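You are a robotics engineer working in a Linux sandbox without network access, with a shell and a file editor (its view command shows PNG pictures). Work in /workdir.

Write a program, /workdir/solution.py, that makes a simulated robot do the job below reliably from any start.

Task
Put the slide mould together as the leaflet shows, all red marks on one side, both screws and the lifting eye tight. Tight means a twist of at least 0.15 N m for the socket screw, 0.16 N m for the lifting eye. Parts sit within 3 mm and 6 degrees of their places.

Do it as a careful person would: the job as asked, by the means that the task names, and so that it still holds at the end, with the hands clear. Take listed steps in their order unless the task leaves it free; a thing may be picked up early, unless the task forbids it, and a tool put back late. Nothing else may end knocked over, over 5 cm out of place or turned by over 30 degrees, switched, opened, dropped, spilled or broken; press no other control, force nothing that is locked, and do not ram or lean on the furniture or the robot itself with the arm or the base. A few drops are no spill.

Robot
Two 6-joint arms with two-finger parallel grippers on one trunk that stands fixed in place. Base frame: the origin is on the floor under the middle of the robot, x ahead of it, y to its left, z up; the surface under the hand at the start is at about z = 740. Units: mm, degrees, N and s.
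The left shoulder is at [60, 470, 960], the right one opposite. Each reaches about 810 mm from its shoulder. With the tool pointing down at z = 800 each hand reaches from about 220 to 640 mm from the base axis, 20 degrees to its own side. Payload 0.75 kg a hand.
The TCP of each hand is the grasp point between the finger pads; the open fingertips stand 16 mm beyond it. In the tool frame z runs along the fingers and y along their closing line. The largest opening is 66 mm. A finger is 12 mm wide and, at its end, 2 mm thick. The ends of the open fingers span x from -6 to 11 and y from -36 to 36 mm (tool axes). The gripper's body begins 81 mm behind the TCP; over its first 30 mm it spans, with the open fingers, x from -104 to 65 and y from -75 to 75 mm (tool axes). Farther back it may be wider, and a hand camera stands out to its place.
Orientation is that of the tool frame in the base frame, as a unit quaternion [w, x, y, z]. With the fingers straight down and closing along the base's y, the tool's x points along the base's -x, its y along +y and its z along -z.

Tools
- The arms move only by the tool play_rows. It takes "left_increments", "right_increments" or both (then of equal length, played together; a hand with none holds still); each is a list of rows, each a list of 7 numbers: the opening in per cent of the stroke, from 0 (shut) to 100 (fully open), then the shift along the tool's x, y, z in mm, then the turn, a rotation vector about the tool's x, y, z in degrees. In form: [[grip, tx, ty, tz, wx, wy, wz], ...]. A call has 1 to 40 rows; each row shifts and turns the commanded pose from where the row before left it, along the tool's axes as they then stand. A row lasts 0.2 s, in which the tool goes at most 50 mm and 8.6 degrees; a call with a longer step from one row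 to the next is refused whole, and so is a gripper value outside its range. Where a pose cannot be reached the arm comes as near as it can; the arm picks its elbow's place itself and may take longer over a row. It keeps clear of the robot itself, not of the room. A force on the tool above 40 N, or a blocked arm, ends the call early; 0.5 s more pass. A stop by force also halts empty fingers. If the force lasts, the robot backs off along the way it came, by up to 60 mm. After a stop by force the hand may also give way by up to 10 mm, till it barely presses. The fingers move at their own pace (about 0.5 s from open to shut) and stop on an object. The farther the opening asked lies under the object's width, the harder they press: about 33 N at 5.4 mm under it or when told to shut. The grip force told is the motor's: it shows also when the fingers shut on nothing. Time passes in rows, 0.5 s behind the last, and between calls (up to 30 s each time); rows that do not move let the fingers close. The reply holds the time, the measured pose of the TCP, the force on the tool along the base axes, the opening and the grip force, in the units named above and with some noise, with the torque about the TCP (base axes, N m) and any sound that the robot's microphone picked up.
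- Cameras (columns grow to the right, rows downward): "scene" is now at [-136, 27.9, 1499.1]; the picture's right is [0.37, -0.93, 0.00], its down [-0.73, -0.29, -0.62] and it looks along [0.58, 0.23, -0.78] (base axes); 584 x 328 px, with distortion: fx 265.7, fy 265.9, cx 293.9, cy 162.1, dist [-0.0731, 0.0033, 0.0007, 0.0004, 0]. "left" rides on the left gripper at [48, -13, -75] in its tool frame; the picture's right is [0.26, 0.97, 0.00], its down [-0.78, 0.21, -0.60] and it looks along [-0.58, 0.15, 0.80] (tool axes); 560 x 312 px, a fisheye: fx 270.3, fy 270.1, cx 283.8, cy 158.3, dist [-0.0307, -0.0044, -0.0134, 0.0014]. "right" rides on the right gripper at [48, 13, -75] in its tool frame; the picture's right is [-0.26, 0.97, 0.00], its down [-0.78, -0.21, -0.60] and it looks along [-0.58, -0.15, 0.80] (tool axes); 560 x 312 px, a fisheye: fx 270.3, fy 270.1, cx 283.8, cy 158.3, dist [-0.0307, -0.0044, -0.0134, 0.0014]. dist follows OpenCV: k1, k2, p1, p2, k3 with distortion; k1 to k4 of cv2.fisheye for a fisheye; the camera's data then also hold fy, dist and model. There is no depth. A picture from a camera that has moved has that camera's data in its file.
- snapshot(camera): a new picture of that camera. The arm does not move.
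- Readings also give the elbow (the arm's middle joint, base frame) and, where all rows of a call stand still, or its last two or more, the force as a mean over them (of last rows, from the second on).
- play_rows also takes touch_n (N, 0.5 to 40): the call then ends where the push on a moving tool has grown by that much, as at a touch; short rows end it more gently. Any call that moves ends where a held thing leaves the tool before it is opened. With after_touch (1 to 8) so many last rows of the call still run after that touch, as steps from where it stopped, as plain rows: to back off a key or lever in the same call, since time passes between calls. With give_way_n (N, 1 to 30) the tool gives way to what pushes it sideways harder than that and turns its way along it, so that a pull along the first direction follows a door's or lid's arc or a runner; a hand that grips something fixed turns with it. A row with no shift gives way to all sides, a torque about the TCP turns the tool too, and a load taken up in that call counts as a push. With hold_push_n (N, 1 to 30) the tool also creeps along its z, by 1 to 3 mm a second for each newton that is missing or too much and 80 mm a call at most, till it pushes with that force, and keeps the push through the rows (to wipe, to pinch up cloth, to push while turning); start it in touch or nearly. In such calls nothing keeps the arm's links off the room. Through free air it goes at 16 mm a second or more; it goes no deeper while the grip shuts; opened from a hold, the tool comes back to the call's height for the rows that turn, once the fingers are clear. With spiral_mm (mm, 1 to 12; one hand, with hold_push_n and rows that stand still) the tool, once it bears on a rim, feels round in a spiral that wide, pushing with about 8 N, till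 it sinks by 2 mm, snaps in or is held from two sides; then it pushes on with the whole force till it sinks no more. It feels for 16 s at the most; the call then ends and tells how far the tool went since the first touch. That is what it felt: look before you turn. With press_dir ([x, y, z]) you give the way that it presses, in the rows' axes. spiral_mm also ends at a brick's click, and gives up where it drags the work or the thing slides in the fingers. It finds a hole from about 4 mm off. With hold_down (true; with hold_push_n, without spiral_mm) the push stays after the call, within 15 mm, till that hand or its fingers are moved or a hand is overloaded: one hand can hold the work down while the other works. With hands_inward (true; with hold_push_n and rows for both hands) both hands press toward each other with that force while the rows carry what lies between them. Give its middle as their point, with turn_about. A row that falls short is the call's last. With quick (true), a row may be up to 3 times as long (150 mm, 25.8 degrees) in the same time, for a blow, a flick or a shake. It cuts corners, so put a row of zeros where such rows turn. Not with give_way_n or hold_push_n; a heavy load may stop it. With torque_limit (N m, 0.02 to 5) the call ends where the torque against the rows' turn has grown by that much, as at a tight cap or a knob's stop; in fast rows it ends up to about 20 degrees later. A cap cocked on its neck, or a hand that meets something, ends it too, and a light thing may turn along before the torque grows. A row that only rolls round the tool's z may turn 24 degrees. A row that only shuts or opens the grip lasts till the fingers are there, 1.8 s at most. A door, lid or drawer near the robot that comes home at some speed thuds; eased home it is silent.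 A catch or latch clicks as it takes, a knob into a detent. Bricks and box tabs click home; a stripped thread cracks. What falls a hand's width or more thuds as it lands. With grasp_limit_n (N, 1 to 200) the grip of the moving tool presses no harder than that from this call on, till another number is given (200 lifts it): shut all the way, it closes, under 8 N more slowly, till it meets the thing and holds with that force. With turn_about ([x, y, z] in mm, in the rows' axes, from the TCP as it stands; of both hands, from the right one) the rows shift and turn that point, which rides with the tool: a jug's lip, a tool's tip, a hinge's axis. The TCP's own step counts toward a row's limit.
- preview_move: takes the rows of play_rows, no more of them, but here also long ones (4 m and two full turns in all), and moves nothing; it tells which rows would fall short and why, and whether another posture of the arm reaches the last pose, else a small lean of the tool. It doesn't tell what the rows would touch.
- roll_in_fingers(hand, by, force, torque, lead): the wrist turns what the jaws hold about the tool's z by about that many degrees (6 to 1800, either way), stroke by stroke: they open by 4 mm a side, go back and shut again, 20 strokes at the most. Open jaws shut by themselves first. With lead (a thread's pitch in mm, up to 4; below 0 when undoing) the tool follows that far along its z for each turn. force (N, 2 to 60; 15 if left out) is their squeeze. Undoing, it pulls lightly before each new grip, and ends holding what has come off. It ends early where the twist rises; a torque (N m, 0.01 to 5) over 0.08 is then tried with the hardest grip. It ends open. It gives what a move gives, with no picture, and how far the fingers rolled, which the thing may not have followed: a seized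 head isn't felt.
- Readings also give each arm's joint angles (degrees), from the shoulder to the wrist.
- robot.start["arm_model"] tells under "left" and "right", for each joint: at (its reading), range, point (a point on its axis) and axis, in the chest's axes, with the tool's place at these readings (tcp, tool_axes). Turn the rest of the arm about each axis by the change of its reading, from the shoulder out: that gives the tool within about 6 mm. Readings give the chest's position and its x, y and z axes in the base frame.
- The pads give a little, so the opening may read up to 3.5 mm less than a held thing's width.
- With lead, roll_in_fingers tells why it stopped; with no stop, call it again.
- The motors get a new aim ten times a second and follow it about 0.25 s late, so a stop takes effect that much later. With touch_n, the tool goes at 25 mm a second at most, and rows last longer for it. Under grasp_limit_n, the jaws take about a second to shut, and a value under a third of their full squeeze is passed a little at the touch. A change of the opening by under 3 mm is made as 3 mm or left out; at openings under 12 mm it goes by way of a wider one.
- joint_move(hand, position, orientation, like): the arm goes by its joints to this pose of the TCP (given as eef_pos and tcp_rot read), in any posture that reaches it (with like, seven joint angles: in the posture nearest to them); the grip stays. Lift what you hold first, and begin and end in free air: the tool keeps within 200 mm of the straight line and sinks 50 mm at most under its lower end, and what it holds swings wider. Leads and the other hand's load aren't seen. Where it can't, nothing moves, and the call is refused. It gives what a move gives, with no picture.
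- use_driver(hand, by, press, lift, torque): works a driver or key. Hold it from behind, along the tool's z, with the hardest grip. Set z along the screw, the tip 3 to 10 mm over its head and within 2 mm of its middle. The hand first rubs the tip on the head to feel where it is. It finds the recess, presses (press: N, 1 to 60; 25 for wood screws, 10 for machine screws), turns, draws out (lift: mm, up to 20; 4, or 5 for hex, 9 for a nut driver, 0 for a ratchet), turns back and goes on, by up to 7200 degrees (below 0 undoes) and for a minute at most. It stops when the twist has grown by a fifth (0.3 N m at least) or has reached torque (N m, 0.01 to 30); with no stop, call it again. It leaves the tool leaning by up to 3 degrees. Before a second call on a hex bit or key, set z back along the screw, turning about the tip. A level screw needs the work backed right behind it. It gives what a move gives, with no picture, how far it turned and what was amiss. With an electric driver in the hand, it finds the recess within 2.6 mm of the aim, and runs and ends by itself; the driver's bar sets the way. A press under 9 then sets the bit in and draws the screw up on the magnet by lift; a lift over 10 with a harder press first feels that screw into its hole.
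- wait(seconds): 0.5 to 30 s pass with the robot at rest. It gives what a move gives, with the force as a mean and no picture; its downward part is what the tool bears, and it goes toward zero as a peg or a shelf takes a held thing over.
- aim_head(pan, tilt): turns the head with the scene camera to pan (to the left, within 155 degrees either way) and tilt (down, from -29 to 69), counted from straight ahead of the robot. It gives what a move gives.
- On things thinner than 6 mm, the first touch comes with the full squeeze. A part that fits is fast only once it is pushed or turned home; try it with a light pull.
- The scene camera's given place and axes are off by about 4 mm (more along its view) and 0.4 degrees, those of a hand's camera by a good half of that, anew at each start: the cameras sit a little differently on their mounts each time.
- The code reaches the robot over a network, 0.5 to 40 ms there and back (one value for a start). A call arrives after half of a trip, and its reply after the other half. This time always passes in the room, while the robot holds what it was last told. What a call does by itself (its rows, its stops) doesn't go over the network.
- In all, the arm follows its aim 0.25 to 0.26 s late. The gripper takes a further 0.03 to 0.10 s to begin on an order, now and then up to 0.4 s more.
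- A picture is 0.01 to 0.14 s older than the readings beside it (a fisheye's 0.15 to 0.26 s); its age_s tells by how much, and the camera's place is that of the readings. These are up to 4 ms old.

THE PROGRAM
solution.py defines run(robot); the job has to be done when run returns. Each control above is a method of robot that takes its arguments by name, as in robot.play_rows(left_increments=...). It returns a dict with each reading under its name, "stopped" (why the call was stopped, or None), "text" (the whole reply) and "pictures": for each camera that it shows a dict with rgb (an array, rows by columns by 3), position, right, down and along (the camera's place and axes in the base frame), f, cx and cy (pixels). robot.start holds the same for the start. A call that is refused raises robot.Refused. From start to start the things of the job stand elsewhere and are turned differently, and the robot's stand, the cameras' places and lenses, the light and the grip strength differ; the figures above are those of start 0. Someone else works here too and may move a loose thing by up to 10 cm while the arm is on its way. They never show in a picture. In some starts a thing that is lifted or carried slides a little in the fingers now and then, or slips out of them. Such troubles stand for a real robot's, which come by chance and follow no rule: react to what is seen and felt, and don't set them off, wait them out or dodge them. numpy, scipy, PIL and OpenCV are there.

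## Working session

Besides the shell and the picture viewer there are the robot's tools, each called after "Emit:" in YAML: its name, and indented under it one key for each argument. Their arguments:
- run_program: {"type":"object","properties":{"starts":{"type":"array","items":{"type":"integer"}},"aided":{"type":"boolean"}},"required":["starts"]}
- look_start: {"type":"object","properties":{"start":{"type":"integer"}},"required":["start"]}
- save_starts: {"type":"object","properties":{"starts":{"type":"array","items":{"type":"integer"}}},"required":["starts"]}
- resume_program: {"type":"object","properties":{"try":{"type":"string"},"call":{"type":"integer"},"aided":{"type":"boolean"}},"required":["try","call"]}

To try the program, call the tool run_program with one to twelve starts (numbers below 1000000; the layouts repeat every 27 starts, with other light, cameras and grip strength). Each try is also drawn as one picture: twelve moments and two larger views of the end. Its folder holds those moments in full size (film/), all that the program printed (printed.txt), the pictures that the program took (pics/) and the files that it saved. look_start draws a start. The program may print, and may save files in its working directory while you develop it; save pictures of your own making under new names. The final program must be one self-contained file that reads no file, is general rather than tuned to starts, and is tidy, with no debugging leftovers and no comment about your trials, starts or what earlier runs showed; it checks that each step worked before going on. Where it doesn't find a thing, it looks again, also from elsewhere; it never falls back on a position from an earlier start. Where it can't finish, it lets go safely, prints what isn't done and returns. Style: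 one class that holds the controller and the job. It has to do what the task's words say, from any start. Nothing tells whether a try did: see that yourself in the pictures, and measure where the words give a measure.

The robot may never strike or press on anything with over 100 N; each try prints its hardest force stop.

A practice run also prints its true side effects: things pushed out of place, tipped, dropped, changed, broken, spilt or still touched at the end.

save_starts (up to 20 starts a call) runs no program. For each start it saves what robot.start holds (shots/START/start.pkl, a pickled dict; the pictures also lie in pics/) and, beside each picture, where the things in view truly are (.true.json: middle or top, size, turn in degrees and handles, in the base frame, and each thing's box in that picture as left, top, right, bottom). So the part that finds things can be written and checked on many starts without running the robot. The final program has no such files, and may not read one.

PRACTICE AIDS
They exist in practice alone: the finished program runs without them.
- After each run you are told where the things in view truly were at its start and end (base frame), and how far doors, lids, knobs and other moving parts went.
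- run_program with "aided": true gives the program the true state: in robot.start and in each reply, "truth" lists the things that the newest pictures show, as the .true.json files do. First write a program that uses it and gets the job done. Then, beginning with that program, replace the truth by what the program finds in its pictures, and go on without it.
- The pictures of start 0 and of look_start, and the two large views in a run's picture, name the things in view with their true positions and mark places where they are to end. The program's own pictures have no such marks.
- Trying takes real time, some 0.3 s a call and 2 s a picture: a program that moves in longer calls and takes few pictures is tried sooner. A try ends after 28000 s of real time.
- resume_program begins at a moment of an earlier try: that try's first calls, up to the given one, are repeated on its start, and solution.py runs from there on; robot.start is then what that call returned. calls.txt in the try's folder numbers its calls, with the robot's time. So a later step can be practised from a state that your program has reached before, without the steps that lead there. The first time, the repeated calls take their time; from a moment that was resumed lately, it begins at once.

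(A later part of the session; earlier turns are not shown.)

```bash
cd /workdir; cat dev/ex.sh; grep -c . runs/049_start123/out.txt; grep -n -i "trouble\|LOST\|BAD\|DONE\|not in its place" runs/049_start123/out.txt | cut -c1-200 | head -50
```

```text
#!/bin/bash
# ex.sh run lo hi [pattern] [width]
awk -v a=$2 -v b=$3 '$1>=a && $1<=b' /workdir/runs/$1/out.txt | grep -E "${4:-.}" | sed -E 's/ +/ /g; s/\[ /[/g; s/\. /.0 /g' | cut -c1-${5:-170}
551
72:108 DONE insert -0.30 dT [ 1.6 -1.2] yaw 0 tilt 0 foot 25(25) [-0.82  0.57]
102:164 DONE size plug 0.32 dT [1.3 0.6] yaw 0 tilt 0 foot 25(25) [-0.07  1.4 ]
132:219 DONE date plug 0.17 dT [ 1.6 -0.1] yaw 0 tilt 0 foot 25(25) [-0.22  0.98]
162:268 DONE pin 0.04 dT [ 1.  -0.4] yaw 0 tilt 0 foot 5(5) [-0.03 -0.49]
201:337 DONE pin 0.97 dT [ 3.2 -0.8] yaw 0 tilt 0 foot 5(5) [-0.02 -1.04]
231:387 DONE pin -0.07 dT [ 2.3 -1.2] yaw 0 tilt 0 foot 5(5) [0.02 1.04]
256:422 DONE pin 0.32 dT [ 3.1 -2. ] yaw 0 tilt 0 foot 5(5) [0.03 0.49]
282:456 DONE cavity plate 0.21 dT [ 3.  -0.1] yaw 0 tilt 0 foot 25(25) [0.57 0.82]
311:506 DONE core 0.63 dT [ 3.5 -1.5] yaw 0 tilt 0 foot 41(42) [ 0.82 -0.57]
333:539 DONE top plate -0.38 dT [1.6 0.1] yaw 0 tilt 0 foot 51(51) [1.39 0.25]
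343:558 TROUBLE the fingers did not close on the eye as they should
407:711 DONE eye 0.00 dT [ 3.3 -2.9] yaw -4 tilt 0 foot 52(52) [ 0.69 -1.4 ]
432:757 DONE bush -2.21 dT [ 1.9 -0.1] yaw 0 tilt 0 foot 51(52) [1.74 0.99]
464:816 TROUBLE the washer is not in its place
488:866 TROUBLE the washer is nowhere to be seen
505:882 TROUBLE the washer is not in its place
527:925 TROUBLE the washer is nowhere to be seen
550:973 TROUBLE the washer is nowhere to be seen
```

```bash
cd /workdir; sed -n 1,520p src/f_job.py
```

```text
# ---------------------------------------------------------------- the job

TABLE_AREA = (170, 760, -440, 660)
TABLE_MIDDLE = np.array([380, 120, TABLE])
NUDGE = 125.0
TRIES = 20
RISKY = 45.0
OUT_OF_REACH = 'out of reach'
PITCH = 1.25
SLIPS = ([(0, 0, 0, 0, 4), (0, 0, 0, 0, 9), (7, 0, 0, 0, 6), (-7, 0, 0, 0, 6), (0, 0, 0, -5, 4), (0, 0, 0, 5, 4),
          (0, 5, 0, 0, 6), (0, -5, 0, 0, 6), (0, 0, 0, -10, 4), (0, 0, 0, 11, 4), (0, 0, 7, 0, 5), (0, 0, -7, 0, 5)]
         + [(pitch, 0, 0, 0, 6) for pitch in (15, -15, 26, -26)])
WASHER_SLIPS = [(0, 0, aside, 0, 2) for aside in (0, 2.5, -2.5, 5, -5, 7.5, -7.5)]
PECKS = [(0, 0), (0, 0), (1.4, 0), (-1.4, 0), (0, 1.4), (0, -1.4), (1.8, 1.8), (-1.8, -1.8), (1.8, -1.8), (-1.8, 1.8)]
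LEANINGS = [frame(5 * Z, turn(turn(Z * way) @ X * angle)) @ frame(-5 * Z) for angle in (7, 13) for way in range(0, 360, 45)]
ROCKING = [(ahead, aside, 0) for aside in (0, 1.5, -1.5, 3, -3) for ahead in (3.5, -3.5)]
REVERSED = flat(0, 0, 0, 180)
RUN_UP = np.array([0.45, 0.7, 0.7, 0.9, 0.9, 0.9])
SURVEY = {'left': [('base', 0, 0), ('base', 0, -70), ('base', 0, 70), ('top plate', 0, 0), ('cavity plate', -15, 0),
                   ('top plate', 15, 60)],
          'right': [('rack', 0, 0), ('rack', 0, 70), ('rack', -15, -70), ('core', -10, 0), ('base', 20, 0),
                    ('base', 20, 60)]}


def new_thing(name, on=None, place=None):
    """It stands at place on another thing, or on the table; pose is None while it is held or lost.

    goal is the seat that it is meant for. A lost part was last seen or felt at the pose last, and may have dropped into one of its homes.
    felt: it has just been felt to go into its seat. stuck: it is in its seat, but not as it should be."""
    return Record(name=name, kind=KINDS[name], shape=SHAPES[name], pose=None, on=on, place=place, seat=None, last=None,
                  goal=None, homes=[], tried=[], searches=0, turned=0.0, felt=False, stuck=False, done=False)


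def square(point, half):
    return point[0] - half, point[0] + half, point[1] - half, point[1] + half


def coloured(view, kind, pose):
    """Tells whether a picture lacks grey where a yellow or red part would be."""
    grey = sample(view, view.colours['grey'], carry(pose, kind.marks[0][0][2])[None]).mean()
    return kind.colour not in ('yellow', 'red') or grey < 0.6


def marked(view, kind, pose):
    """How much red a picture shows where a plate's mark would be."""
    return sample(view, view.colours['red'], carry(pose, kind.marks[0][2][2])[None]).mean()


def credible(kind, guess, colour):
    """Tells whether a guess shows enough of a thing's colour, or else fits its edges beyond doubt."""
    return guess.colour > colour or guess.score > kind.sure + 0.17 and not kind.name.endswith('plug')


def propped(thing, pose):
    """Tells whether a large thing at a pose would be off the table, with no level place under it."""
    height = pose[2, 3] - TABLE
    return thing.kind.large and thing.on is None and height > (4 if angle_between(pose[:3, 2], Z) > 1.5 else 8)


def middle_of(thing, pose=None):
    return carry(thing.pose if pose is None else pose, thing.kind.middle)


class MouldJob:
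    """Works the robot's arms and cameras, and puts the slide mould together with them."""

    def __init__(self, robot):
        self.robot, self.now = robot, robot.start
        self.arms = [new_arm('left', 1), new_arm('right', -1)]
        self.things = [new_thing(name) for name in ('base', 'top plate', 'cavity plate', 'core', 'rack', 'insert', 'bush', 'eye',
                                                    'key rest')]
        self.base, self.rack = self.thing('base'), self.thing('rack')
        self.things += [new_thing(name, self.rack, frame(place)) for name, place in RACKED]
        self.wall = np.zeros((len(MAP_X), len(MAP_Y)))
        self.offside = self.clutter = self.wall > 0
        self.area, self.scene, self.calibrated, self.ready = TABLE_AREA, None, False, False

    # ------------------------------------------------------------ readings and moves

    def call(self, tool, **options):
        reply = getattr(self.robot, tool)(**options)
        if 'time_s' in reply:
            self.now = reply
        self.record(tool, options, reply)  #D
        return reply

    def reading(self, arm, name):
        return self.now[f'{arm.name}_{name}']

    def told_pose(self, arm):
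        return pose_of(self.reading(arm, 'eef_pos'), self.reading(arm, 'tcp_rot'))

    def joints(self, arm):
        """The joint angles as read; the tool's pose tells them more finely than their own readings."""
        joints, spare = solve(arm.told, self.told_pose(arm))
        return joints if spare > 0.5 else np.delete(self.reading(arm, 'joint angles'), 2)

    def tool(self, arm):
        """Where the tool truly is."""
        return pose_at(arm, self.joints(arm) + arm.zeros)

    def move_joints(self, arm, aim):
        """Takes the command straight to joint angles. Gives why it was stopped, or None."""
        pose = pose_at(arm.told, aim)
        position, orientation = pose[:3, 3].round(1), np.roll(Rotation.from_matrix(pose[:3, :3]).as_quat(), 1).round(3)
        stop = self.call('joint_move', hand=arm.name, position=position.tolist(), orientation=orientation.tolist(),
                         like=np.insert(aim, 2, 0).tolist())['stopped']
        arm.aim, arm.command = None if stop else aim, pose_of(position, orientation)
        return stop

    def sync(self, arm):
        """Sets the command, which is no longer known after a stop, to a pose at which the arm stays where it is."""
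        joints, arm.aim = self.joints(arm), None
        try:
            self.move_joints(arm, joints - lag_at(arm, joints, np.zeros(6)))
        except self.robot.Refused:
            arm.aim = None
            self.log('  sync refused')  #D
        if arm.aim is None:
            arm.aim, arm.command = self.joints(arm), self.told_pose(arm)

    def after_stop(self, arm, stop):
        for other in self.arms:
            other.aim = None
        self.sync(arm)
        if arm.part and 'left the tool' in str(stop):
            self.miss(arm)

    def steer(self, arm, aim):
        """Takes the command a short way by the joints, which is more exact than by rows."""
        try:
            stop = self.move_joints(arm, aim)
        except self.robot.Refused:
            self.log('  steer refused')  #D
            self.play(arm, [aim])
        else:
            if stop:
                self.after_stop(arm, stop)

    def play(self, arm, aims=(), still=0, **options):
        """Takes the command through joint angles, then holds it for some rows. Gives why it was stopped, or None.

        The robot rounds rows to tenths, so each row makes up for the rounding of the one before."""
        if arm.aim is None:
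            self.sync(arm)
        steps = []
        for joints in aims:
            start, end = arm.command, pose_at(arm.told, joints)
            step = step_between(start, end)
            count = int(max(np.linalg.norm(step[:3]) / 48, np.linalg.norm(step[3:]) / 8.3)) + 1
            for index in range(count):
                steps.append(step_between(arm.command, between(start, end, (index + 1) / count)).round(1).tolist())
                arm.command = moved(arm.command, np.array(steps[-1]))
        rows = [[100 * arm.opening / STROKE, *step] for step in steps + [[0] * 6] * still]
        aim, arm.aim = [arm.aim, *aims][-1], None
        for first in range(0, len(rows), 40):
            reply = self.call('play_rows', **{f'{arm.name}_increments': rows[first:first + 40]}, **options)
            stop = reply['stopped'] or (OUT_OF_REACH if OUT_OF_REACH in reply['text'] else None)
            if stop or 'hold_push_n' in options:
                self.after_stop(arm, stop)
                return stop
        arm.aim = aim
        return None

    def ahead_of_lag(self, arm, path):
        """The commands that take the arm through true joint angles, and how far each joint runs one way at the end."""
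        if arm.aim is None:
            self.sync(arm)
        here = self.joints(arm)
        lag, run, aims = here - arm.aim, np.zeros(6), []
        for joints in path - arm.zeros:
            change = joints - here
            run = np.where(change * run >= 0, run + change, change)
            lag = lag + (lag_at(arm, joints, change) - lag) * (1 - np.exp(-np.abs(change) / 0.2))
            aims.append(joints - lag)
            here = joints
        return aims, run

    def glide(self, arm, path, free=True, **options):
        """Takes the arm through true joint angles. In free air it learns its lag, and must get there."""
        goal = pose_at(arm, path[-1])
        if arm.load and arm.load.mass > 0.5:
            eased = spare_shoulder(arm, self.joints(arm) + arm.zeros, path)
            gaps = [clearance(arm, self.room(), np.array([pose_at(arm, joints) for joints in way]), bulk(arm)) for way in (path, eased)]
            if free and (gaps[1] < np.minimum(0, gaps[0] - 6)).any():
                raise RuntimeError(f'the {arm.part.name} is too heavy to be carried there')
            path = eased
        aims, run = self.ahead_of_lag(arm, path)
        arm.parked = False
        stop = self.play(arm, aims, **options)
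        self.note_lag(arm, path[-1] - arm.zeros, run, free and not stop)  #D
        if free and stop and (stop != OUT_OF_REACH or np.linalg.norm((self.tool(arm) - goal)[:3, 3]) > 12):
            raise RuntimeError(f'the {arm.name} arm did not get there: {stop}')
        if free and not stop:
            learn_lag(arm, path[-1] - arm.zeros, run, self.joints(arm) - arm.aim)
        return stop

    def sink(self, arm, level, lag=None):
        """Goes on straight down to a level, with the lag that the joints have had on the way down, or have now."""
        start, lag = self.tool(arm), self.joints(arm) - arm.aim if lag is None else lag
        self.steer(arm, joint_path(arm, [raised(start, level - start[2, 3])])[0] - arm.zeros - lag)

    def line(self, arm, pose, step=15, **options):
        return self.glide(arm, joint_path(arm, straight(arm, self.tool(arm), pose, step)), **options)

    def rise(self, arm, height):
        """Goes straight up, slowly at first."""
        start = self.tool(arm)
        self.line(arm, raised(start, 10), 4, free=False)
        self.line(arm, raised(start, height), 8)

    def travel(self, arm, pose):
        """Takes the tool to a pose, over all that stands in its way, with the other arm parked."""
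        for other in self.arms:
            if other is not arm:
                self.park(other)
        self.glide(arm, way_to(arm, self.room(), self.tool(arm), pose))

    def park(self, arm):
        if not arm.parked:
            self.glide(arm, way_to(arm, self.room(), self.tool(arm), arm.park))
            arm.parked = True

    def grip(self, arm, opening):
        """Moves the fingers, and gives the opening that they come to."""
        arm.opening = opening
        for _ in range(3):
            if not self.play(arm, still=3):
                break
        return self.reading(arm, 'opening')

    def pinch(self, arm):
        """Shuts the fingers while their tips press lightly on what a thin part lies on."""
        rows = [[100 * arm.opening / STROKE] + [0] * 6] * 6 + [[0] * 7] * 5
        self.call('play_rows', **{f'{arm.name}_increments': rows}, hold_push_n=6, press_dir=self.down(arm))
        arm.aim = None
        return self.grip(arm, 0)

    def down(self, arm):
        """Straight down, in the tool's axes."""
        return (-self.told_pose(arm)[2, :3]).tolist()

    def seek(self, arm, force):
        """Feels for a hole in a spiral, pressing straight down."""
        self.play(arm, still=10, hold_push_n=force, spiral_mm=4, press_dir=self.down(arm))

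    # ------------------------------------------------------------ what stands where

    def thing(self, name):
        return next(thing for thing in self.things if thing.name == name)

    def riders(self, thing):
        return [other for other in self.things if other.on is thing]

    def standing(self, but=None):
        """The things whose places are known, leaving out one and what it carries."""
        return [thing for thing in self.things
                if thing.pose is not None and (but is None or (thing is not but and thing.on is not but))]

    def room(self, but=None, besides=()):
        return new_room([*self.standing(but), *besides], self.wall, self.clutter, self.area[3] - 70)

    def settle(self, thing, pose):
        """Notes where a thing is, and with it all that it carries. None: its place isn't known."""
        if pose is not None and thing.kind.large and thing.on is None and not (self.ready and propped(thing, pose)):
            pose = flat(*pose[:2, 3], TABLE, yaw_of(pose))
        thing.pose = pose
        for rider in self.riders(thing):
            rider.pose = None if pose is None else pose @ rider.place

    def lodge(self, part, home):
        """Notes that a part stands at a place on another thing."""
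        part.on, part.place, part.seat = home.on, home.place, home.seat
        self.settle(part, home.on.pose @ home.place)

    def uproot(self, thing):
        """Notes that a thing is no longer where it was."""
        thing.last = thing.pose
        thing.homes = [Record(on=thing.on, place=thing.place, seat=thing.seat)] if thing.on else []
        thing.on = thing.seat = None
        self.settle(thing, None)

    def miss(self, arm):
        """Notes that the held part has gone."""
        part, arm.part, arm.load = arm.part, None, None
        part.last = self.tool(arm) @ arm.hold
        raise RuntimeError(f'the {part.name} slipped out of the fingers')

    # ------------------------------------------------------------ looking

    def look(self, arm):
        """A picture from a hand's camera. The first ones tell, by the fingers, how the camera is mounted."""
        self.call('wait', seconds=0.5)
        view = new_view(self.call('snapshot', camera=arm.name)['pictures'][arm.name])
        arm.opening_read = self.reading(arm, 'opening')
        if len(arm.mounts) < 6 and not arm.part:
            told = view.pose = inverse(self.told_pose(arm)) @ view.pose
            fingers = new_body(finger_shape(arm.opening_read), np.eye(4))
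            found = fit(view, [fingers], told, (2, 2, 3.5, 0.25, 0.25, 0.25), 6)
            arm.mounts.append((found.score, step_between(found.pose, told)))
            best = max(score for score, _ in arm.mounts)
            arm.mount = moved(told, np.median([step for score, step in arm.mounts if score > best - 0.08], 0))
            self.log('mount', arm.name, found.score, arm.mounts[-1][1])  #D
        arm.view = view
        self.note_view(arm, view)  #D
        return aimed(arm, self.tool(arm), arm.opening_read)

    def look_at(self, arms, tools_of, bodies):
        """Looks at some bodies from the first safe pose, among those offered for each arm, that shows them well."""
        room, offers = self.room(), []
        for arm in arms:
            points = bulk(arm)
            for rank, tool in enumerate(tools_of(arm)):
                tool = within_reach(arm, tool)
                cost = posture_costs(arm, tool)
                if np.isfinite(cost) and clearance(arm, room, tool[None], points)[0] > (8 if self.calibrated else 40):
                    view = aimed(arm, tool, max(arm.opening, arm.opening_read if arm.part else 0))
                    others = self.near(bodies[0].pose[:3, 3]) + [body for body in bodies if not hasattr(body, 'kind')]
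                    shown = sum(len(visible(view, body, others)) for body in bodies)
                    offers.append((shown, rank + 0.3 * cost + arm.parked, arm, tool))
        if not offers:
            raise RuntimeError('there is no place from which to look')
        most = max(offer[0] for offer in offers)
        _, _, arm, tool = min((offer for offer in offers if offer[0] >= 0.7 * most), key=lambda offer: offer[1])
        self.travel(arm, tool)
        return self.look(arm)

    def look_over(self, arms, body, point, distance, rolls=(0, 80, -80)):
        """Looks at a body from well above it."""
        return self.look_at(arms, lambda arm: viewpoints(arm, point, distance, (0, -20, 20, 40, 55), rolls), [body])

    def near(self, point, but=None):
        return [thing for thing in self.standing(but)
                if np.linalg.norm(thing.pose[:2, 3] - point[:2]) < (300 if thing.kind.large else 150)]

    def measure(self, view, thing, pose, doubt, spread=None):
        """Fits a thing, with all that it carries, to a picture, starting from a pose."""
        kind, lying = thing.kind, spread is None and not thing.kind.large
        if lying:
            grazing = ramp(angle_between(view.pose[:3, 3] - pose[:3, 3], Z), 50, 70)
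            spread = (5, 5, 2 * grazing, 0, 0, 0 if kind.round and abs(pose[2, 2]) > 0.9 else 10)
        elif spread is None and not view.fisheye:
            spread = (5, 5, 0 if self.calibrated else 5, 0, 0, 4)
        elif spread is None and self.ready and propped(thing, pose):
            spread = (6, 6, 5, 4, 4, 4)
        elif spread is None:
            spread = (5, 5, 1.5, 0.3, 0.3, 3) if self.calibrated else (12, 12, 12, 4, 4, 4)
        riders = [new_body(rider.shape, pose @ rider.place) for rider in self.riders(thing)]
        origin = frame(middle_of(thing, pose))
        others = self.near(origin[:3, 3], thing)
        found = fit(view, [new_body(kind.shape, pose)] + riders, origin, spread, doubt, others)
        if thing.name == 'eye' and pose[2, 2] < 0.7:
            tinted = fit(view, [new_body(SHAPES['grey of the eye'], pose)], origin, spread, doubt, others, True)
            found = tinted if tinted.score > found.score - 0.15 else found
        found.pose = found.pose @ inverse(origin) @ pose
        if lying:
            found.pose[2, 3] = pose[2, 3]
        return found

    def marks(self, thing, rest):
        """The colours by which a thing shows: on the rack, those of its parts; on the base, those of its highest plate."""
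        riders = self.riders(thing)
        plates = [rider for rider in riders if rider.name.endswith('plate')]
        if plates:
            plate = max(plates, key=lambda rider: rider.place[2, 3])
            return [(colour, weight, points if colour == 'any' else carry(plate.place, points))
                    for colour, weight, points in plate.kind.marks[0]]
        marks = list(thing.kind.marks[rest])
        for rider in riders if thing is self.rack else []:
            for colour, weight, points in rider.kind.marks[0]:
                points = carry(rider.place, points)
                share = {'pin': 0.05, 'washer': 0.1, 'screw': 0.2}.get(rider.name, 0.25)
                marks.append((colour, weight * share, points[points[:, 2] > 22][:10]))
        return [mark for mark in marks if len(mark[2])]

    def hidden(self, places):
        """Tells which places lie behind the leaflets."""
        return self.wall[cells_of(places)] > 25

    def grounds(self, thing, area):
        """The level places within an area on which a thing may lie: the table and, if it gets carried, the large things."""
        grounds = [new_ground(area, self.standing(thing), blind=self.hidden,
                              allowed=lambda places: (self.wall[cells_of(places)] == 0)
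                              & (thing.kind.large | (places[..., 0] < 270) | ~self.offside[cells_of(places)]))]
        large = [other for other in self.standing(thing) if other.kind.decks and thing.kind.grasps and self.calibrated]
        tops = cv2.morphologyEx(heights_of(large, self.wall), cv2.MORPH_CLOSE, disc(70 if thing.kind.large else 0))
        for other, deck in [(other, deck) for other in large for deck in other.kind.decks]:
            floor, points = other.pose[2, 3] + deck, carry(other.pose, other.kind.points)
            low, high = np.maximum(points.min(0)[:2], area[::2]), np.minimum(points.max(0)[:2], area[1::2])
            if (low < high).all() and (np.abs(tops - floor) < 1).any():
                others = [body for body in self.standing(thing)
                          if body is not other and carry(body.pose, body.kind.crown)[2] > floor + 1]
                grounds.append(new_ground((low[0], high[0], low[1], high[1]), others, floor, other.on or other,
                                          lambda places: np.abs(tops[cells_of(places)] - places[..., 2]) < 1))
        return grounds

    def guesses(self, view, thing, area, count=3):
        """Where, within an area, a picture may show a thing; the likeliest first.

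        They are found by colour, by edges in a close picture, and from where the thing last was."""
        kind, found, grounds = thing.kind, [], self.grounds(thing, area)
        close = view.fisheye and bool(kind.grasps) and not kind.name.endswith('plate')
        bare = wiped(view, self.standing(thing)) if close else view
        for index, rest in enumerate(kind.rests + kind.perches):
            size, marks = np.ptp(carry(rest, kind.points), axis=0), self.marks(thing, index)
            turns = [0] if kind.round and abs(rest[2, 2]) > 0.9 else range(0, 360, 5 if size[:2].max() > 55 else 15)
            pitch = 3 if kind.large else 1.25 if view.fisheye else 2
            perched = index >= len(kind.rests)
            for ground in grounds[perched:]:
                poses = [] if perched else spot(view, marks, ground, turns, pitch, 2 if ground.on else count)
                if close and size[2] < 30 or kind.grasps and size[2] < 31 and not ground.on:
                    poses += scan(bare, kind.shape, rest, ground, turns, 0.8 * pitch, 2 if ground.on else 4)
                if perched:
                    poses = [spins[colour_scores(view, marks, ground, spins).argmax()] for spins in (spins_of(pose, 4) for pose in poses)]
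                if kind.large and thing.last is not None and not ground.on:
                    poses.append(flat(*thing.last[:2, 3], TABLE, yaw_of(thing.last)))
                for pose in poses:
                    guess = self.measure(view if thing.name == 'eye' else bare, thing, pose @ rest, 2.5 * pitch)
                    guess.colour = colour_scores(view, marks, ground, np.array([pose, guess.pose @ inverse(rest)])) @ (0.3, 0.7)
                    guess.on = ground.on
                    found.append(guess)
        if kind.large and kind.grasps and thing.last is not None:
            found += self.proppings(bare, thing, area if view.fisheye else square(thing.last[:3, 3], 120))
        found.sort(key=lambda guess: -guess.score * (2 if view.fisheye else 1) - guess.colour)
        self.note_guesses(view, thing, found)  #D
        return found

    def proppings(self, view, thing, area):
        """Where, within an area, a picture may show a large part that has fallen partly onto other things."""
        kind, others = thing.kind, self.standing(thing)
        tops, marks, found = new_room(others, self.wall, self.clutter).near, kind.marks[0], []

        def colours(poses):
            shown = [(kind.colour, 0.35, marks[0][2]), ('wood', -0.5, marks[0][2])] + marks[2:3]
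            return (colour_scores(view, shown, new_ground(area, blind=self.hidden), poses)
                    + 0.65 * colour_scores(view, marks[:2], new_ground(area, others, blind=self.hidden), poses))

        places = grid(np.arange(*area[:2], 8), np.arange(*area[2:], 8), 0).reshape(-1, 3)
        poses = np.repeat([flat(0, 0, 0, yaw_of(thing.last) + yaw) for yaw in range(-60, 61, 6)], len(places), 0)
        poses[:, :3, 3] = np.tile(places, (21, 1))
        poses[:, 2, 3] = (TABLE + tops[cells_of(spread_over(poses, kind.underside[::3]))].max(1)) / 2
        poses = poses[poses[:, 2, 3] > TABLE + 2]
        poses = np.array([come_to_rest(tops, kind, pose) for pose in poses[np.argsort(-colours(poses))[:250]]] or [thing.last])
        while len(poses) and len(found) < 8:
            start = poses[colours(poses).argmax()]
            poses = poses[np.abs(spread_over(poses, kind.points) - carry(start, kind.points)).max((1, 2)) > 14]
            guess = self.measure(view, thing, self.measure(view, thing, start, 10, (8, 8, 8, 6, 6, 6)).pose, 4, (4,) * 6)
            guess.colour, guess.on = colours(guess.pose[None])[0], None
            found.append(guess)
        return [guess for guess in found if guess.pose[2, 3] > TABLE + 4]

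    def adopt(self, thing, guess):
        """Notes that a thing lies where a guess has it."""
        thing.on, thing.place = guess.on, guess.on and inverse(guess.on.pose) @ guess.pose
        self.settle(thing, guess.pose)

    def track(self, view, thing, widely=True):
        """Tells whether a picture shows a thing at its known place or, widely, as far off as someone may have moved it."""
        found = self.measure(view, thing, thing.pose, 5)
        if thing.name.endswith('plate') and marked(view, thing.kind, found.pose @ REVERSED) > marked(view, thing.kind, found.pose) + 0.5:
            found = self.measure(view, thing, found.pose @ REVERSED, 5)
        if thing.name == 'pin' and widely and found.pose[2, 2] < 0.5:
            other = self.measure(view, thing, found.pose @ frame(2 * thing.kind.middle, turn(180 * Y)), 2)
            self.log('  pin ends', found.score, other.score)  #D
            found = other if other.score > found.score + 0.015 else found
        found.on = None
        self.note_fit('track', view, thing, found)  #D
        if found.score < thing.kind.sure + 0.15 and widely:
            for guess in self.guesses(view, thing, square(thing.pose[:3, 3], NUDGE)):
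                likely = thing.kind.grasps and not thing.name.endswith('plate') or guess.pose[:3, 0] @ thing.pose[:3, 0] > 0.5
                if likely and guess.score > found.score + 0.05 and credible(thing.kind, guess, thing.kind.plain / 2):
                    found = guess
        if found.score > thing.kind.sure:
            self.adopt(thing, found)
        return found.score > thing.kind.sure

    def keep_up_with(self, view, arm, thing):
        """Tracks a thing in a close picture, and else in one from farther off. Tells whether the close one did."""
        if self.track(view, thing):
            return True
        if not self.track(self.look_over([arm], thing, middle_of(thing), 300), thing):
            self.uproot(thing)
            raise RuntimeError(f'the {thing.name} is not where it was')
        return False

    def leanings(self, view, part, rack):
        """Fits for a screw that leans in its wide hole, with the rack at a pose."""
        if part.name != 'screw' or part.on is not self.rack or part.place[2, 3] > 10:
            return []
        hole = min((place for name, place in RACKED if name == 'screw'), key=lambda place: abs(place[0] - part.place[0, 3]))
        return [self.measure(view, part, rack @ frame(hole) @ leaning, 3, (1, 1, 0, 3, 3, 0)) for leaning in LEANINGS]

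    def sight(self, view, part):
        """Tells whether a picture shows a part on the thing that carries it, and notes just where."""
        found = self.measure(view, part, part.pose, 3, (2, 2, 0, 0, 0, 0 if part.kind.round and part.pose[2, 2] > 0.9 else 6))
        if found.score < 0.55:
            found = max([found] + self.leanings(view, part, part.on.pose), key=lambda other: other.score + 0.1 * (other is found))
        self.note_fit('sight', view, part, found)  #D
        seen = found.score > (0.55 if part.name == 'washer' and part.on is self.base else 0.35)
        if seen:
            part.pose, part.place = found.pose, inverse(part.on.pose) @ found.pose
        return seen

    def inspect(self, part):
        """Looks how a part lies at its noted place on the base or the rack; tells whether it is there.

        On the bright plate a washer shows only from aside, and faintly."""
        kind, carrier, seat = part.kind, part.on, part.seat
        nominal = seat.place @ flat(0, 0, 0, yaw_of(part.place) * seat.spins) if seat else part.place
        spread = (0.7, 0.7, 4, 0, 0, 0) if kind.round else (2, 2, 4, 2, 2, 2) if kind.large else (0.7, 0.7, 4, 1, 1, 15)
        starts = [frame(height * Z) for height in (np.arange(-seat.thread, seat.entry + 5, 4.5) if seat else [0, 4])]
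        starts += [frame((4 * way, 0, 3.3), turn(-2.2 * way * Y)) for way in (-1, 1) if kind.large]
        starts += [start @ flat(0, 0, 0, yaw) for start in starts for yaw in range(30, 180, 30) if part.name == 'eye']
        point, faint = carry(part.pose, kind.crown), part.name == 'washer' and carrier is self.base
        if faint:
            spread = (1.5, 1.5, 0, 0, 0, 0)
            starts = [np.eye(4), frame(carry(inverse(nominal), part.place[:3, 3]) * (1, 1, 0))]
            starts += [frame(aside) for radius in (2.5, 5) for aside in lifted(circle(0, 0, radius, int(2.4 * radius)), 0)]

        def offers(arm, again):
```

```bash
cd /workdir; sed -n 520,960p src/f_job.py
```

```text
        def offers(arm, again):
            tool = self.tool(arm)
            if faint:
                tools = viewpoints(arm, point, 160, (15, 25, 35, 5, -15, -30), (80, -80, 150, -150, 40) if again else (0, 80, -80, 150, -150))
                return [tool for tool in tools if 35 < angle_between(carry(tool, arm.mount[:3, 3]) - point, Z) < 52]
            close = [moved(tool, (*back, 0, 0, 0)) for back in ((0, 0, 0), (0, 0, -30), (40, 0, -40), (90, 0, -60))]
            far = viewpoints(arm, point, 240 if kind.large else 180, (0, -20, 20, 40), (80, -80) if again else (0, 80, -80))
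            return far if again or np.linalg.norm(tool[:3, 3] - point) > 130 else close + far

        for again in (False, True):
            view = self.look_at(self.arms, lambda arm: offers(arm, again), [part])
            part.on = None
            under = self.measure(view, carrier, carrier.pose, 3)
            part.on = carrier
            self.note_fit('under', view, carrier, under)  #D
            pose = (under.pose if under.score > 0.45 else carrier.pose) @ nominal
            fits = [self.measure(view, part, pose @ start, 1.2 if faint else 2.5, spread) for start in starts]
            if max(found.score for found in fits) < 0.5:
                fits += self.leanings(view, part, pose @ inverse(nominal))
            found = max(fits, key=lambda found: found.score - 0.003 * abs((found.pose - pose @ inverse(nominal) @ part.place)[2, 3]))
            self.note_fit('seated', view, part, found)  #D
            self.log('  lies', step_between(pose, found.pose), coloured(view, kind, found.pose))  #D
            seen = found.score > 0.53 and found.seen[0] >= 22 if faint else found.score > kind.sure - 0.05
            if seen and coloured(view, kind, found.pose) and (found.pose - pose)[2, 3] > -9:
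                part.place = nominal @ inverse(pose) @ found.pose
                self.settle(carrier, pose @ inverse(nominal))
                return True
            for guess in self.guesses(view, part, square(point, 130)) if faint and len(part.tried) < 4 else []:
                if guess.on is carrier and guess.score > (0.5 if again else 0.6):
                    self.adopt(part, guess)
                    return True
        return False

    def weigh_up(self, view, arm):
        """Tells whether a picture shows how the part lies in the fingers: as gripped, unless it has clearly slid since."""
        part, pivot, tool = arm.part, frame(arm.grasp.middle), view.pose @ inverse(arm.mount)
        others = [new_body(thing.shape, inverse(tool) @ thing.pose) for thing in self.near(tool[:3, 3])]
        bare = Record(**{**vars(view), 'pose': arm.mount, 'screens': view.screens[:1]})
        best = None
        for pitch, roll, aside, up, doubt in WASHER_SLIPS if part.name == 'washer' else SLIPS:
            start = pivot @ frame(axes=turn((roll, pitch, 0))) @ inverse(pivot) @ arm.gripped @ frame((aside, 0, up))
            origin = start if part.name == 'washer' else pivot
            found = fit(bare, [new_body(part.shape, start)], origin, part.kind.slack, doubt, others)
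            margin = 0.04 + 0.06 * (part.name == 'eye') + 0.08 * (up > 0 and not arm.bumped)
            if best is None or found.score > best.score + margin and sum(found.seen) > min(25, 0.75 * sum(best.seen)):
                best = Record(score=found.score, pose=found.pose @ inverse(origin) @ start, seen=found.seen, slid=bool(best))
            if best.score > (0.88 if part.name == 'washer' or arm.bumped else 0.7):
                break
        self.note_hold(bare, arm, best)  #D
        seen = best.score > (0.62 if part.name == 'washer' else part.kind.sure) and sum(best.seen) >= 8
        if seen:
            arm.hold = best.pose
            if best.slid or part.kind.large:
                arm.gripped = best.pose
        view.screens[1:] = [new_body(part.shape, inverse(arm.mount) @ arm.hold)]
        return seen

    # ------------------------------------------------------------ getting to know the place

    def survey(self):
        """Finds the large things, and what else is in the way, in a picture from the head."""
        for arm in self.arms:
            self.park(arm)
        view = self.scene = new_view(self.call('snapshot', camera='scene')['pictures']['scene'])
        large = [thing for thing in self.things[:5] if thing.on is None]
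        if self.calibrated:
            steady = [body for thing in large if thing.pose is not None for body in [thing] + self.riders(thing)]
            found = fit(view, steady, view.pose, (6, 6, 8, 0.5, 0.5, 0.5), 12)
            view.pose = view.pose @ inverse(found.pose) @ view.pose
            self.log('scene camera', found.scores)  #D
        for thing in large:
            if thing.pose is not None and (propped(thing, thing.pose) or self.measure(view, thing, thing.pose, 3).score > 0.55):
                continue
            thing.last = thing.last if thing.pose is None else thing.pose
            best = self.guesses(view, thing, TABLE_AREA)[0]
            if best.score > 0.45 and not best.on:
                self.settle(thing, best.pose)
        self.chart()

    def chart(self):
        """Notes what the head's last picture shows besides the table and the known things."""
        wide, self.clutter = table_map(self.scene, self.standing())
        if not self.ready:
            self.offside, self.wall = wide, back_wall(wide)

    def first_sight(self, view, thing):
        """Finds a large thing in a picture from a hand whose place is as yet some degrees and centimetres off."""
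        best = None
        for pose in spot(view, self.marks(thing, 0), new_ground(square(thing.pose[:3, 3], 45)),
                         yaw_of(thing.pose) + np.arange(-9, 10, 3), 3, 2):
            ray = view.pose[:3, 3] - pose[:3, 3]
            for height in (0, -14, 14):
                found = self.measure(view, thing, shifted(pose, ray / ray[2] * height), 10)
                again = self.measure(view, thing, found.pose, 10) if found.score < 0.75 else found
                best = max([found, again] + [best] * bool(best), key=lambda guess: guess.score)
                if best.score > 0.75:
                    return best
        return best

    def calibrate_arms(self):
        """Looks at the large things from several sides with each hand, to learn where the arms truly point."""
        sightings = []
        for arm in self.arms:
            self.look(arm)
            own = []
            for name, tilt, roll in SURVEY[arm.name] + [(name, tilt - 10, roll + 35) for name, tilt, roll in SURVEY[arm.name]]:
                thing = self.thing(name)
                if thing.pose is None or len(own) == 6:
                    continue
                tilts = tilt + np.array([0, 10, -10, 20, -20, 30, 40])
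                try:
                    view = self.look_at([arm], lambda arm: viewpoints(arm, thing.pose[:3, 3], 260, tilts, [roll], 885), [thing])
                except RuntimeError:
                    continue
                found = self.first_sight(view, thing)
                self.note_fit('first', view, thing, found)  #D
                if found.score > 0.62:
                    own.append(new_sighting(arm, self.joints(arm), view, thing, found))
            if len(own) < 3:
                raise RuntimeError(f'the {arm.name} hand sees too little to find its bearings')
            sightings += own
        guesses = {thing.name: thing.pose for thing in self.standing()}
        while True:
            places, misfits = calibrate(self.arms, sightings, guesses)
            self.log('misfits', misfits)  #D
            if misfits.max() < 2.5 or len(sightings) <= 8:
                break
            sightings.pop(misfits.argmax())
        for name, pose in places.items():
            self.settle(self.thing(name), pose)
        self.calibrated = True
        self.note_calibration()  #D

    def confirm(self, part, pose):
        """Looks closely, from two sides, at a place on the table where a part may lie; tells whether it does."""
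        kind, found = part.kind, []
        for rolls in ((0, 80, -80), (-70, 70, 130, -130, 20)):
            point = middle_of(part, pose)
            try:
                view = self.look_over(self.arms, new_body(part.shape, pose), point, 250 if kind.large else 190, rolls)
            except RuntimeError:
                break
            likely = [guess for guess in self.guesses(view, part, square(point, 20 if found else 35), 4)
                      if guess.score > kind.sure + (-0.08 if found else 0.03) and credible(kind, guess, kind.plain)]
            if not likely or found and np.linalg.norm(middle_of(part, likely[0].pose) - point) > 12:
                return False
            found.append((likely[0].score - angle_between(view.pose[:3, 3] - point, Z) / 150, likely[0]))
            pose = likely[0].pose
        if found:
            self.adopt(part, max(found, key=lambda pair: pair[0])[1])
        return bool(found)

    def locate(self, part):
        """Looks for a part where it last was, from the head, and else all over the table. Tells whether it is found."""
        tried, rolls = [], np.roll((0, 80, -80), part.searches)

        def follow(view, area, most):
            for guess in self.guesses(view, part, area, 10):
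                point = middle_of(part, guess.pose)
                near = min(np.linalg.norm((point - arm.root[:3, 3])[:2]) for arm in self.arms) < 770
                inside = point[1] < self.area[3] and (point[0] > TRUNK_FRONT + 18 or guess.score > 0.65) or part.kind.large
                fresh = all(np.linalg.norm(point - other) > 25 or guess.score > score + 0.15 for other, score in tried)
                likely = guess.score > max(0.55 - guess.colour, 0.28 * (view.fisheye or bool(guess.on)))
                if most and near and inside and fresh and likely and credible(part.kind, guess, part.kind.plain / 2):
                    tried.append((point, guess.score))
                    most -= 1
                    if part.kind.large and part.last is not None and guess.score > 0.78:
                        self.adopt(part, guess)
                    if part.pose is not None or self.confirm(part, guess.pose):
                        return True
            return False

        def search(point, distance):
            try:
                view = self.look_over(self.arms, new_body(SHAPES['insert'], frame(point + 70 * Z * part.kind.large)), point, distance, rolls)
            except RuntimeError:
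                return False
            return follow(view, square(point, distance / 2), 2)

        if part.last is None:
            return follow(self.scene, self.area, 5) or any(search(point, 340) for point in SWEEP)
        last = np.r_[part.last[:2, 3], TABLE]
        tops = [carry(thing.pose, (x, 0, max([22] + [rider.place[2, 3] for rider in self.riders(thing)])))
                for thing in (self.base, self.rack) for x in (-65, 65) if thing.pose is not None and not part.kind.large]
        tops, sweep = (sorted(points, key=lambda point: np.linalg.norm(point - last)) for points in (tops, SWEEP))
        return (part.kind.large and follow(self.scene, self.area, 1) or search(last, 300)
                or any(search(point, 190) for point in tops if np.linalg.norm(point - last) < 160)
                or follow(self.scene, self.area, 5) or any(search(point, 340) for point in sweep))

    def find(self, thing):
        """Finds a lost thing: in a place into which it may have dropped, or else on the table."""
        def distance(home):
            return np.linalg.norm((home.on.pose @ home.place - thing.last)[:2, 3])

        if thing.searches < 3:
            for home in sorted((home for home in thing.homes if distance(home) < 120), key=distance):
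                self.lodge(thing, home)
                if self.inspect(thing):
                    return
                thing.on = thing.seat = thing.pose = None
            self.survey()
        if thing.pose is None and (thing.searches == 3 or not self.locate(thing)):
            thing.searches = min(3, thing.searches + 1)
            raise RuntimeError(f'the {thing.name} is nowhere to be seen')
        thing.searches = 0
        self.chart()

    # ------------------------------------------------------------ taking and putting

    def plan(self, part, seat):
        """The next hop of a part on its way to its seat. Where the way is risky, more places on the table are tried."""
        kind, room = part.kind, self.room(part)
        goal = self.base.pose @ seat.place
        on_rib = part.name == 'washer' and part.on is self.rack and part.place[2, 3] > self.rack.kind.decks[0] + 4
        routes = []
        for spacing in (30, 10):
            stations = [new_station(spins_of(part.pose, spacing // 2) if kind.round else [part.pose], part.seat)]
            stations += stations_for(kind, part.pose, self.arms, room, spacing)
            if part.name == 'eye':
                stations += [new_station([pose], EYE_STAND) for pose in spins_of(self.base.pose @ EYE_STAND.place)]
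            stations.append(new_station(spins_of(goal, spacing // 2) if seat.spins else [goal], seat))
            routes += [route for route in best_routes(kind, self.arms, room, stations) if (route.grasp.short > 0) == on_rib]
            if any(route.cost < RISKY for route in routes):
                break
        if not routes:
            if part.on is None:
                self.drag(part)
            raise RuntimeError(f'there is no way to take the {part.name} to its place')
        route = min(routes, key=lambda route: route.cost + 12 * part.tried.count((route.arm.name, route.number)))
        self.note_route(part, route)  #D
        return route

    def come_down(self, arm, part, grasp, tool):
        """Lowers the open fingers round a part, and does it again if they come to rest too far off."""
        for again in range(3):
            if again:
                self.line(arm, raised(self.tool(arm), 14), 5, free=False)
            if grasp.resting:
                self.close_in(arm, raised(tool, 5), 0.7)
                self.sink(arm, tool[2, 3] - 2.5)
            else:
                self.line(arm, tool, 6)
            if grasp.resting and (self.tool(arm) - tool)[2, 3] < -1 and part.name != 'washer':
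                self.sink(arm, tool[2, 3] - 7)
            error = (self.tool(arm) - tool)[:3, 3]
            self.log('  at grasp', error)  #D
            level = part.kind.large or (error[2] < 5.5 if grasp.resting else -1.8 < error[2] < 2.2)
            if level and abs(error @ unit(tool[:3, 0] * (1, 1, 0))) < 2.5:
                break
        if error[2] > (5.5 if grasp.resting else 3.5) + min(3, len(part.tried) - 1 + 2 * (part.name == 'eye')):
            raise RuntimeError(f'the fingers did not get down to the {part.name}')
        if grasp.resting and part.name != 'washer':
            self.sync(arm)
            self.sink(arm, self.tool(arm)[2, 3] - 2)

    def take(self, part, route):
        """Picks a part up. Gives False if it has been moved, so that the plan no longer holds."""
        arm, grasp = route.arm, route.grasp
        spin, planned = inverse(part.pose) @ route.start, route.start @ grasp.pose
        top = carry(route.start, part.kind.points)[:, 2].max()
        clear = max(25, top - carry(planned, TIPS)[:, 2].min() + 9)
        arm.opening = grasp.opening
        backs = [(90, 0, -95), (60, 0, -130), (0, 0, -100)] if part.kind.large else [(0, 0, -HOVER), (30, 0, -HOVER - 20)]
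        offers = [moved(planned, (*back, 0, 0, 0)) for back in backs] + [raised(planned, HOVER + 25), raised(planned, 150)]
        offers += viewpoints(arm, middle_of(part), 220 if part.kind.large else 150, (0, 20, -20, 40), (0, 80, -80))
        offers = [offer for offer in offers if angle_between(carry(offer, arm.mount[:3, 3]) - middle_of(part), Z) < 58]
        part.tried.append((arm.name, route.number))
        before, view = part.pose, self.look_at([arm], lambda arm: offers, [part])
        close = self.keep_up_with(view, arm, part.on or part)
        if part.on and not (close and self.sight(view, part)) and not self.inspect(part):
            self.uproot(part)
            raise RuntimeError(f'the {part.name} is not where it was')
        if part.kind.round and abs(before[2, 2]) > 0.9:
            spin = flat(0, 0, 0, yaw_of(inverse(part.pose) @ route.start))
        tool = part.pose @ spin @ grasp.pose
        if np.linalg.norm(tool[:3, 3] - planned[:3, 3]) > 12 or np.linalg.norm(step_between(planned, tool)[3:]) > 10:
            part.tried.clear()
            return False
        if np.linalg.norm((self.tool(arm) - tool)[:2, 3]) > 12 or np.linalg.norm(step_between(self.tool(arm), tool)[3:]) > 12:
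            self.travel(arm, raised(tool, max(clear, min(70, 0.8 * (self.tool(arm) - tool)[2, 3]))))
        self.line(arm, raised(tool, clear), 10)
        view = self.look(arm)
        seen = self.track(view, part.on or part, widely=False) and (not part.on or self.sight(view, part))
        if not seen and close and len(part.tried) < 2:
            return False
        self.seize(part, route, part.pose @ spin)
        part.tried.clear()
        return True

    def seize(self, part, route, pose):
        """Shuts the fingers on the part under them, lifts it, and sees how it hangs."""
        arm, grasp = route.arm, route.grasp
        self.come_down(arm, part, grasp, pose @ grasp.pose)
        width = self.pinch(arm) if grasp.resting and part.name == 'washer' else self.grip(arm, 0)
        self.log('  shut', width, 'of', grasp.width)  #D
        if not (-2.5 if part.name == 'insert' else -4) < width - grasp.width < 2.5:
            self.grip(arm, grasp.opening)
            raise RuntimeError(f'the fingers did not close on the {part.name} as they should')
        meant = raised(pose @ grasp.pose, (self.tool(arm) - pose @ grasp.pose)[2, 3] * grasp.resting)
        offset = carry(inverse(self.tool(arm)) @ meant, grasp.middle) - grasp.middle
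        arm.hold = arm.gripped = frame(offset * (1, 0, 1)) @ inverse(grasp.held)
        arm.part, arm.route, arm.grasp, arm.bumped = part, route, grasp, False
        height, on_table = lift_from(part.seat), part.on is None and not propped(part, part.pose)
        self.uproot(part)
        part.stuck, part.felt, part.turned = False, False, 0.0
        arm.load = load_of(part.kind, arm.hold)
        if part.kind.mass > 0.5 and on_table:
            self.draw_in(arm)
        foot = self.tool(arm)
        self.rise(arm, height)
        self.check_grip(arm)
        seen = self.weigh_up(self.look(arm), arm)
        if part.kind.large and not (seen and self.hangs_well(arm, width)):
            arm.load = None
            self.line(arm, foot, 4, free=False)
            self.grip(arm, grasp.opening)
            self.miss(arm)

    def hangs_well(self, arm, width):
        """Tells whether a large part hangs as it was gripped, and has not prised the fingers open. Less will do after some tries."""
        tilt, prised = angle_between((arm.grasp.held @ arm.hold)[:3, 2], Z), self.reading(arm, 'opening') - width
        self.log('  hangs', tilt, prised)  #D
        return tilt < 7 and prised < 1 if len(arm.part.tried) < 4 else tilt < 13

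    def draw_in(self, arm):
        """Slides a gripped part over the table to where the shoulder can lift it."""
        tool = self.tool(arm)
        shift = best_slide(arm, self.room(), tool)
        self.log('  strain', strain(arm, tool, arm.load), 'slide', shift)  #D
        if shift.any():
            load, arm.load = arm.load, None
            try:
                self.line(arm, shifted(tool, shift), 6, free=False)
            finally:
                arm.load = load if arm.part else None
            self.log('  slid', (self.tool(arm) - tool)[:3, 3], strain(arm, self.tool(arm), load))  #D

    def check_grip(self, arm):
        if self.reading(arm, 'opening') < 0.4 * arm.grasp.width:
            self.miss(arm)

    def let_go(self, arm, pose, seat=None):
        """Opens the fingers on a part that has come to rest at a pose, and rises clear of it."""
        part, grasp = arm.part, arm.grasp
        top = carry(pose, part.kind.points)[:, 2].max() - carry(self.tool(arm), TIPS)[:, 2].min()
        arm.part = arm.load = None
        if seat:
            self.lodge(part, Record(on=self.base, place=inverse(self.base.pose) @ pose, seat=seat))
        else:
            self.settle(part, pose)
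        self.grip(arm, grasp.width + 4 if seat and seat.tight else grasp.opening)
        self.rise(arm, max(45, top + 15))

    def set_down(self, arm, pose):
        """Puts the held part on the table."""
        tool = raised(pose @ inverse(arm.hold), arm.grasp.short)
        self.travel(arm, raised(tool, 30))
        self.check_grip(arm)
        self.line(arm, raised(tool, 12), 8)
        arm.load = None
        tall = carry(tool, TIPS)[:, 2].min() > TABLE + 12 and not arm.part.kind.large
        for depth in (-3, -7, -11, -15) if tall else [0.5 if arm.grasp.short else -1.5]:
            self.line(arm, raised(tool, depth), 4, free=False)
            if (self.tool(arm) - tool)[2, 3] > depth + 2:
                break
        shift = (self.tool(arm) @ arm.hold - pose)[:3, 3]
        self.log('  set down', shift)  #D
        self.let_go(arm, shifted(pose, shift * (1, 1, 0)))

    def lay_down(self, arm):
        """Lowers the held part till it rests on whatever is under it, and lets go."""
        tool, arm.load = self.tool(arm), None
        height = headroom(self.room().near, tool @ arm.hold, arm.part.kind.points)
        self.line(arm, raised(tool, -height - 3), 5, free=False, touch_n=8)
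        self.let_go(arm, self.tool(arm) @ arm.hold)

    def line_up(self, arm, seat, place):
        """Brings the held part just over its seat, by sight. Gives the pose that it is to come to."""
        part = arm.part
        above = raised(self.base.pose @ place @ inverse(arm.hold), seat.entry + 18)
        ahead, aside = unit(above[:3, 0] * (1, 1, 0)), unit(above[:3, 1] * (1, 1, 0))
        steps = [100 * ahead, 110 * aside, -110 * aside, 70 * ahead + 70 * aside, 70 * ahead - 70 * aside]
        offers = [shifted(above, step + 12 * Z) for step in steps]
        if not part.name.endswith('plate'):
            offers = [above, raised(above, 15), raised(above, 35), shifted(above, 40 * ahead + 30 * Z)]
        if part.kind.mass > 0.5:
            lowest = solve(arm, raised(above, 12))[0][1] + 0.3
            if strain(arm, above, arm.load) > LIFTABLE - 0.5:
                lowest = max(lowest, self.joints(arm)[1] + arm.zeros[1] + 0.3)
            offers = [raised(offer, height) for height in (0, 25, 50, 75) for offer in offers + [shifted(above, -110 * ahead)]]
            offers = [offer for offer in offers if solve(arm, within_reach(arm, offer))[0][1] < lowest
                      or strain(arm, np.array([offer, above]), arm.load).max() < LIFTABLE - 0.2]
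        before, sights = self.base.pose, [self.base] + self.riders(self.base)
        if part.name in ('washer', 'screw'):
            offers = [shifted(offer, -back * ahead) for offer in offers[:2] for back in (11, 25, 40)] + offers
            sights = [new_body(SHAPES['screw hole'], self.base.pose @ frame((*place[:2, 3], 65)))]
        view = self.look_at([arm], lambda arm: offers, sights)
        self.check_grip(arm)
        self.weigh_up(view, arm)
        close = self.keep_up_with(view, arm, self.base)
        goal = self.base.pose @ place
        if not close or np.linalg.norm((self.base.pose - before)[:2, 3]) > 15:
            if not np.isfinite(grasp_costs(arm, self.room(), goal[None], arm.grasp, seat, True)[0]):
                raise RuntimeError('the base has been moved')
            self.travel(arm, raised(goal @ inverse(arm.hold), seat.entry + 30))
            view = self.look(arm)
            self.track(view, self.base, widely=False)
            goal = self.base.pose @ place
        if part.name in ('washer', 'screw'):
            return self.centred(view, goal, TABLE + (63 if part.name == 'washer' else 63.8))
        if np.linalg.norm((self.tool(arm) @ arm.hold - goal)[:2, 3]) > 12:
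            self.line(arm, raised(goal @ inverse(arm.hold), seat.entry + 30), 12)
            self.line(arm, raised(goal @ inverse(arm.hold), seat.entry + 14), 8)
            self.weigh_up(self.look(arm), arm)
        return goal

    def centred(self, view, goal, level):
        """A pose over a screw hole, moved to where a picture shows the dark opening that plate and washer leave."""
        rim = frame((*goal[:2, 3], level))
        found = fit(view, [new_body(SHAPES['screw hole'], rim)], rim, (1.5, 1.5, 0, 0, 0, 0), 1.5)
        self.log('  centred', found.score, found.seen, (found.pose - rim)[:2, 3])  #D
        self.note_hole(view, found)  #D
        return shifted(goal, (found.pose - rim)[:3, 3]) if found.score > 0.4 and found.seen[0] >= 9 else goal

    def close_in(self, arm, tool, within):
        """Comes down to a pose in free air, and again with a corrected aim till it is within so many mm sideways.

        Every joint takes a run-up, so that its friction acts the same way each time."""
        end, top = joint_path(arm, [tool, raised(tool, 9)])
        way = np.where(end < top, -1, 1) * np.maximum(np.abs(end - top), RUN_UP)
        self.line(arm, pose_at(arm, end - way), 8)
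        end, light = end - arm.zeros, not arm.load or strain(arm, tool, arm.load) < LIFTABLE - 0.3
        aim = end - lag_at(arm, end, way)
        for again in range(4 if light else 1):
            if light:
                self.steer(arm, end - way - lag_at(arm, end, -way))
            self.steer(arm, aim)
            self.log('  closing in', (self.tool(arm) - tool)[:3, 3])  #D
            if np.linalg.norm((self.tool(arm) - tool)[:3, 3] * (1, 1, 0.3)) < within + 0.1 * again:
                break
            aim = aim + (end - self.joints(arm)).clip(-1, 1) * (0.7 if again else 1)
```

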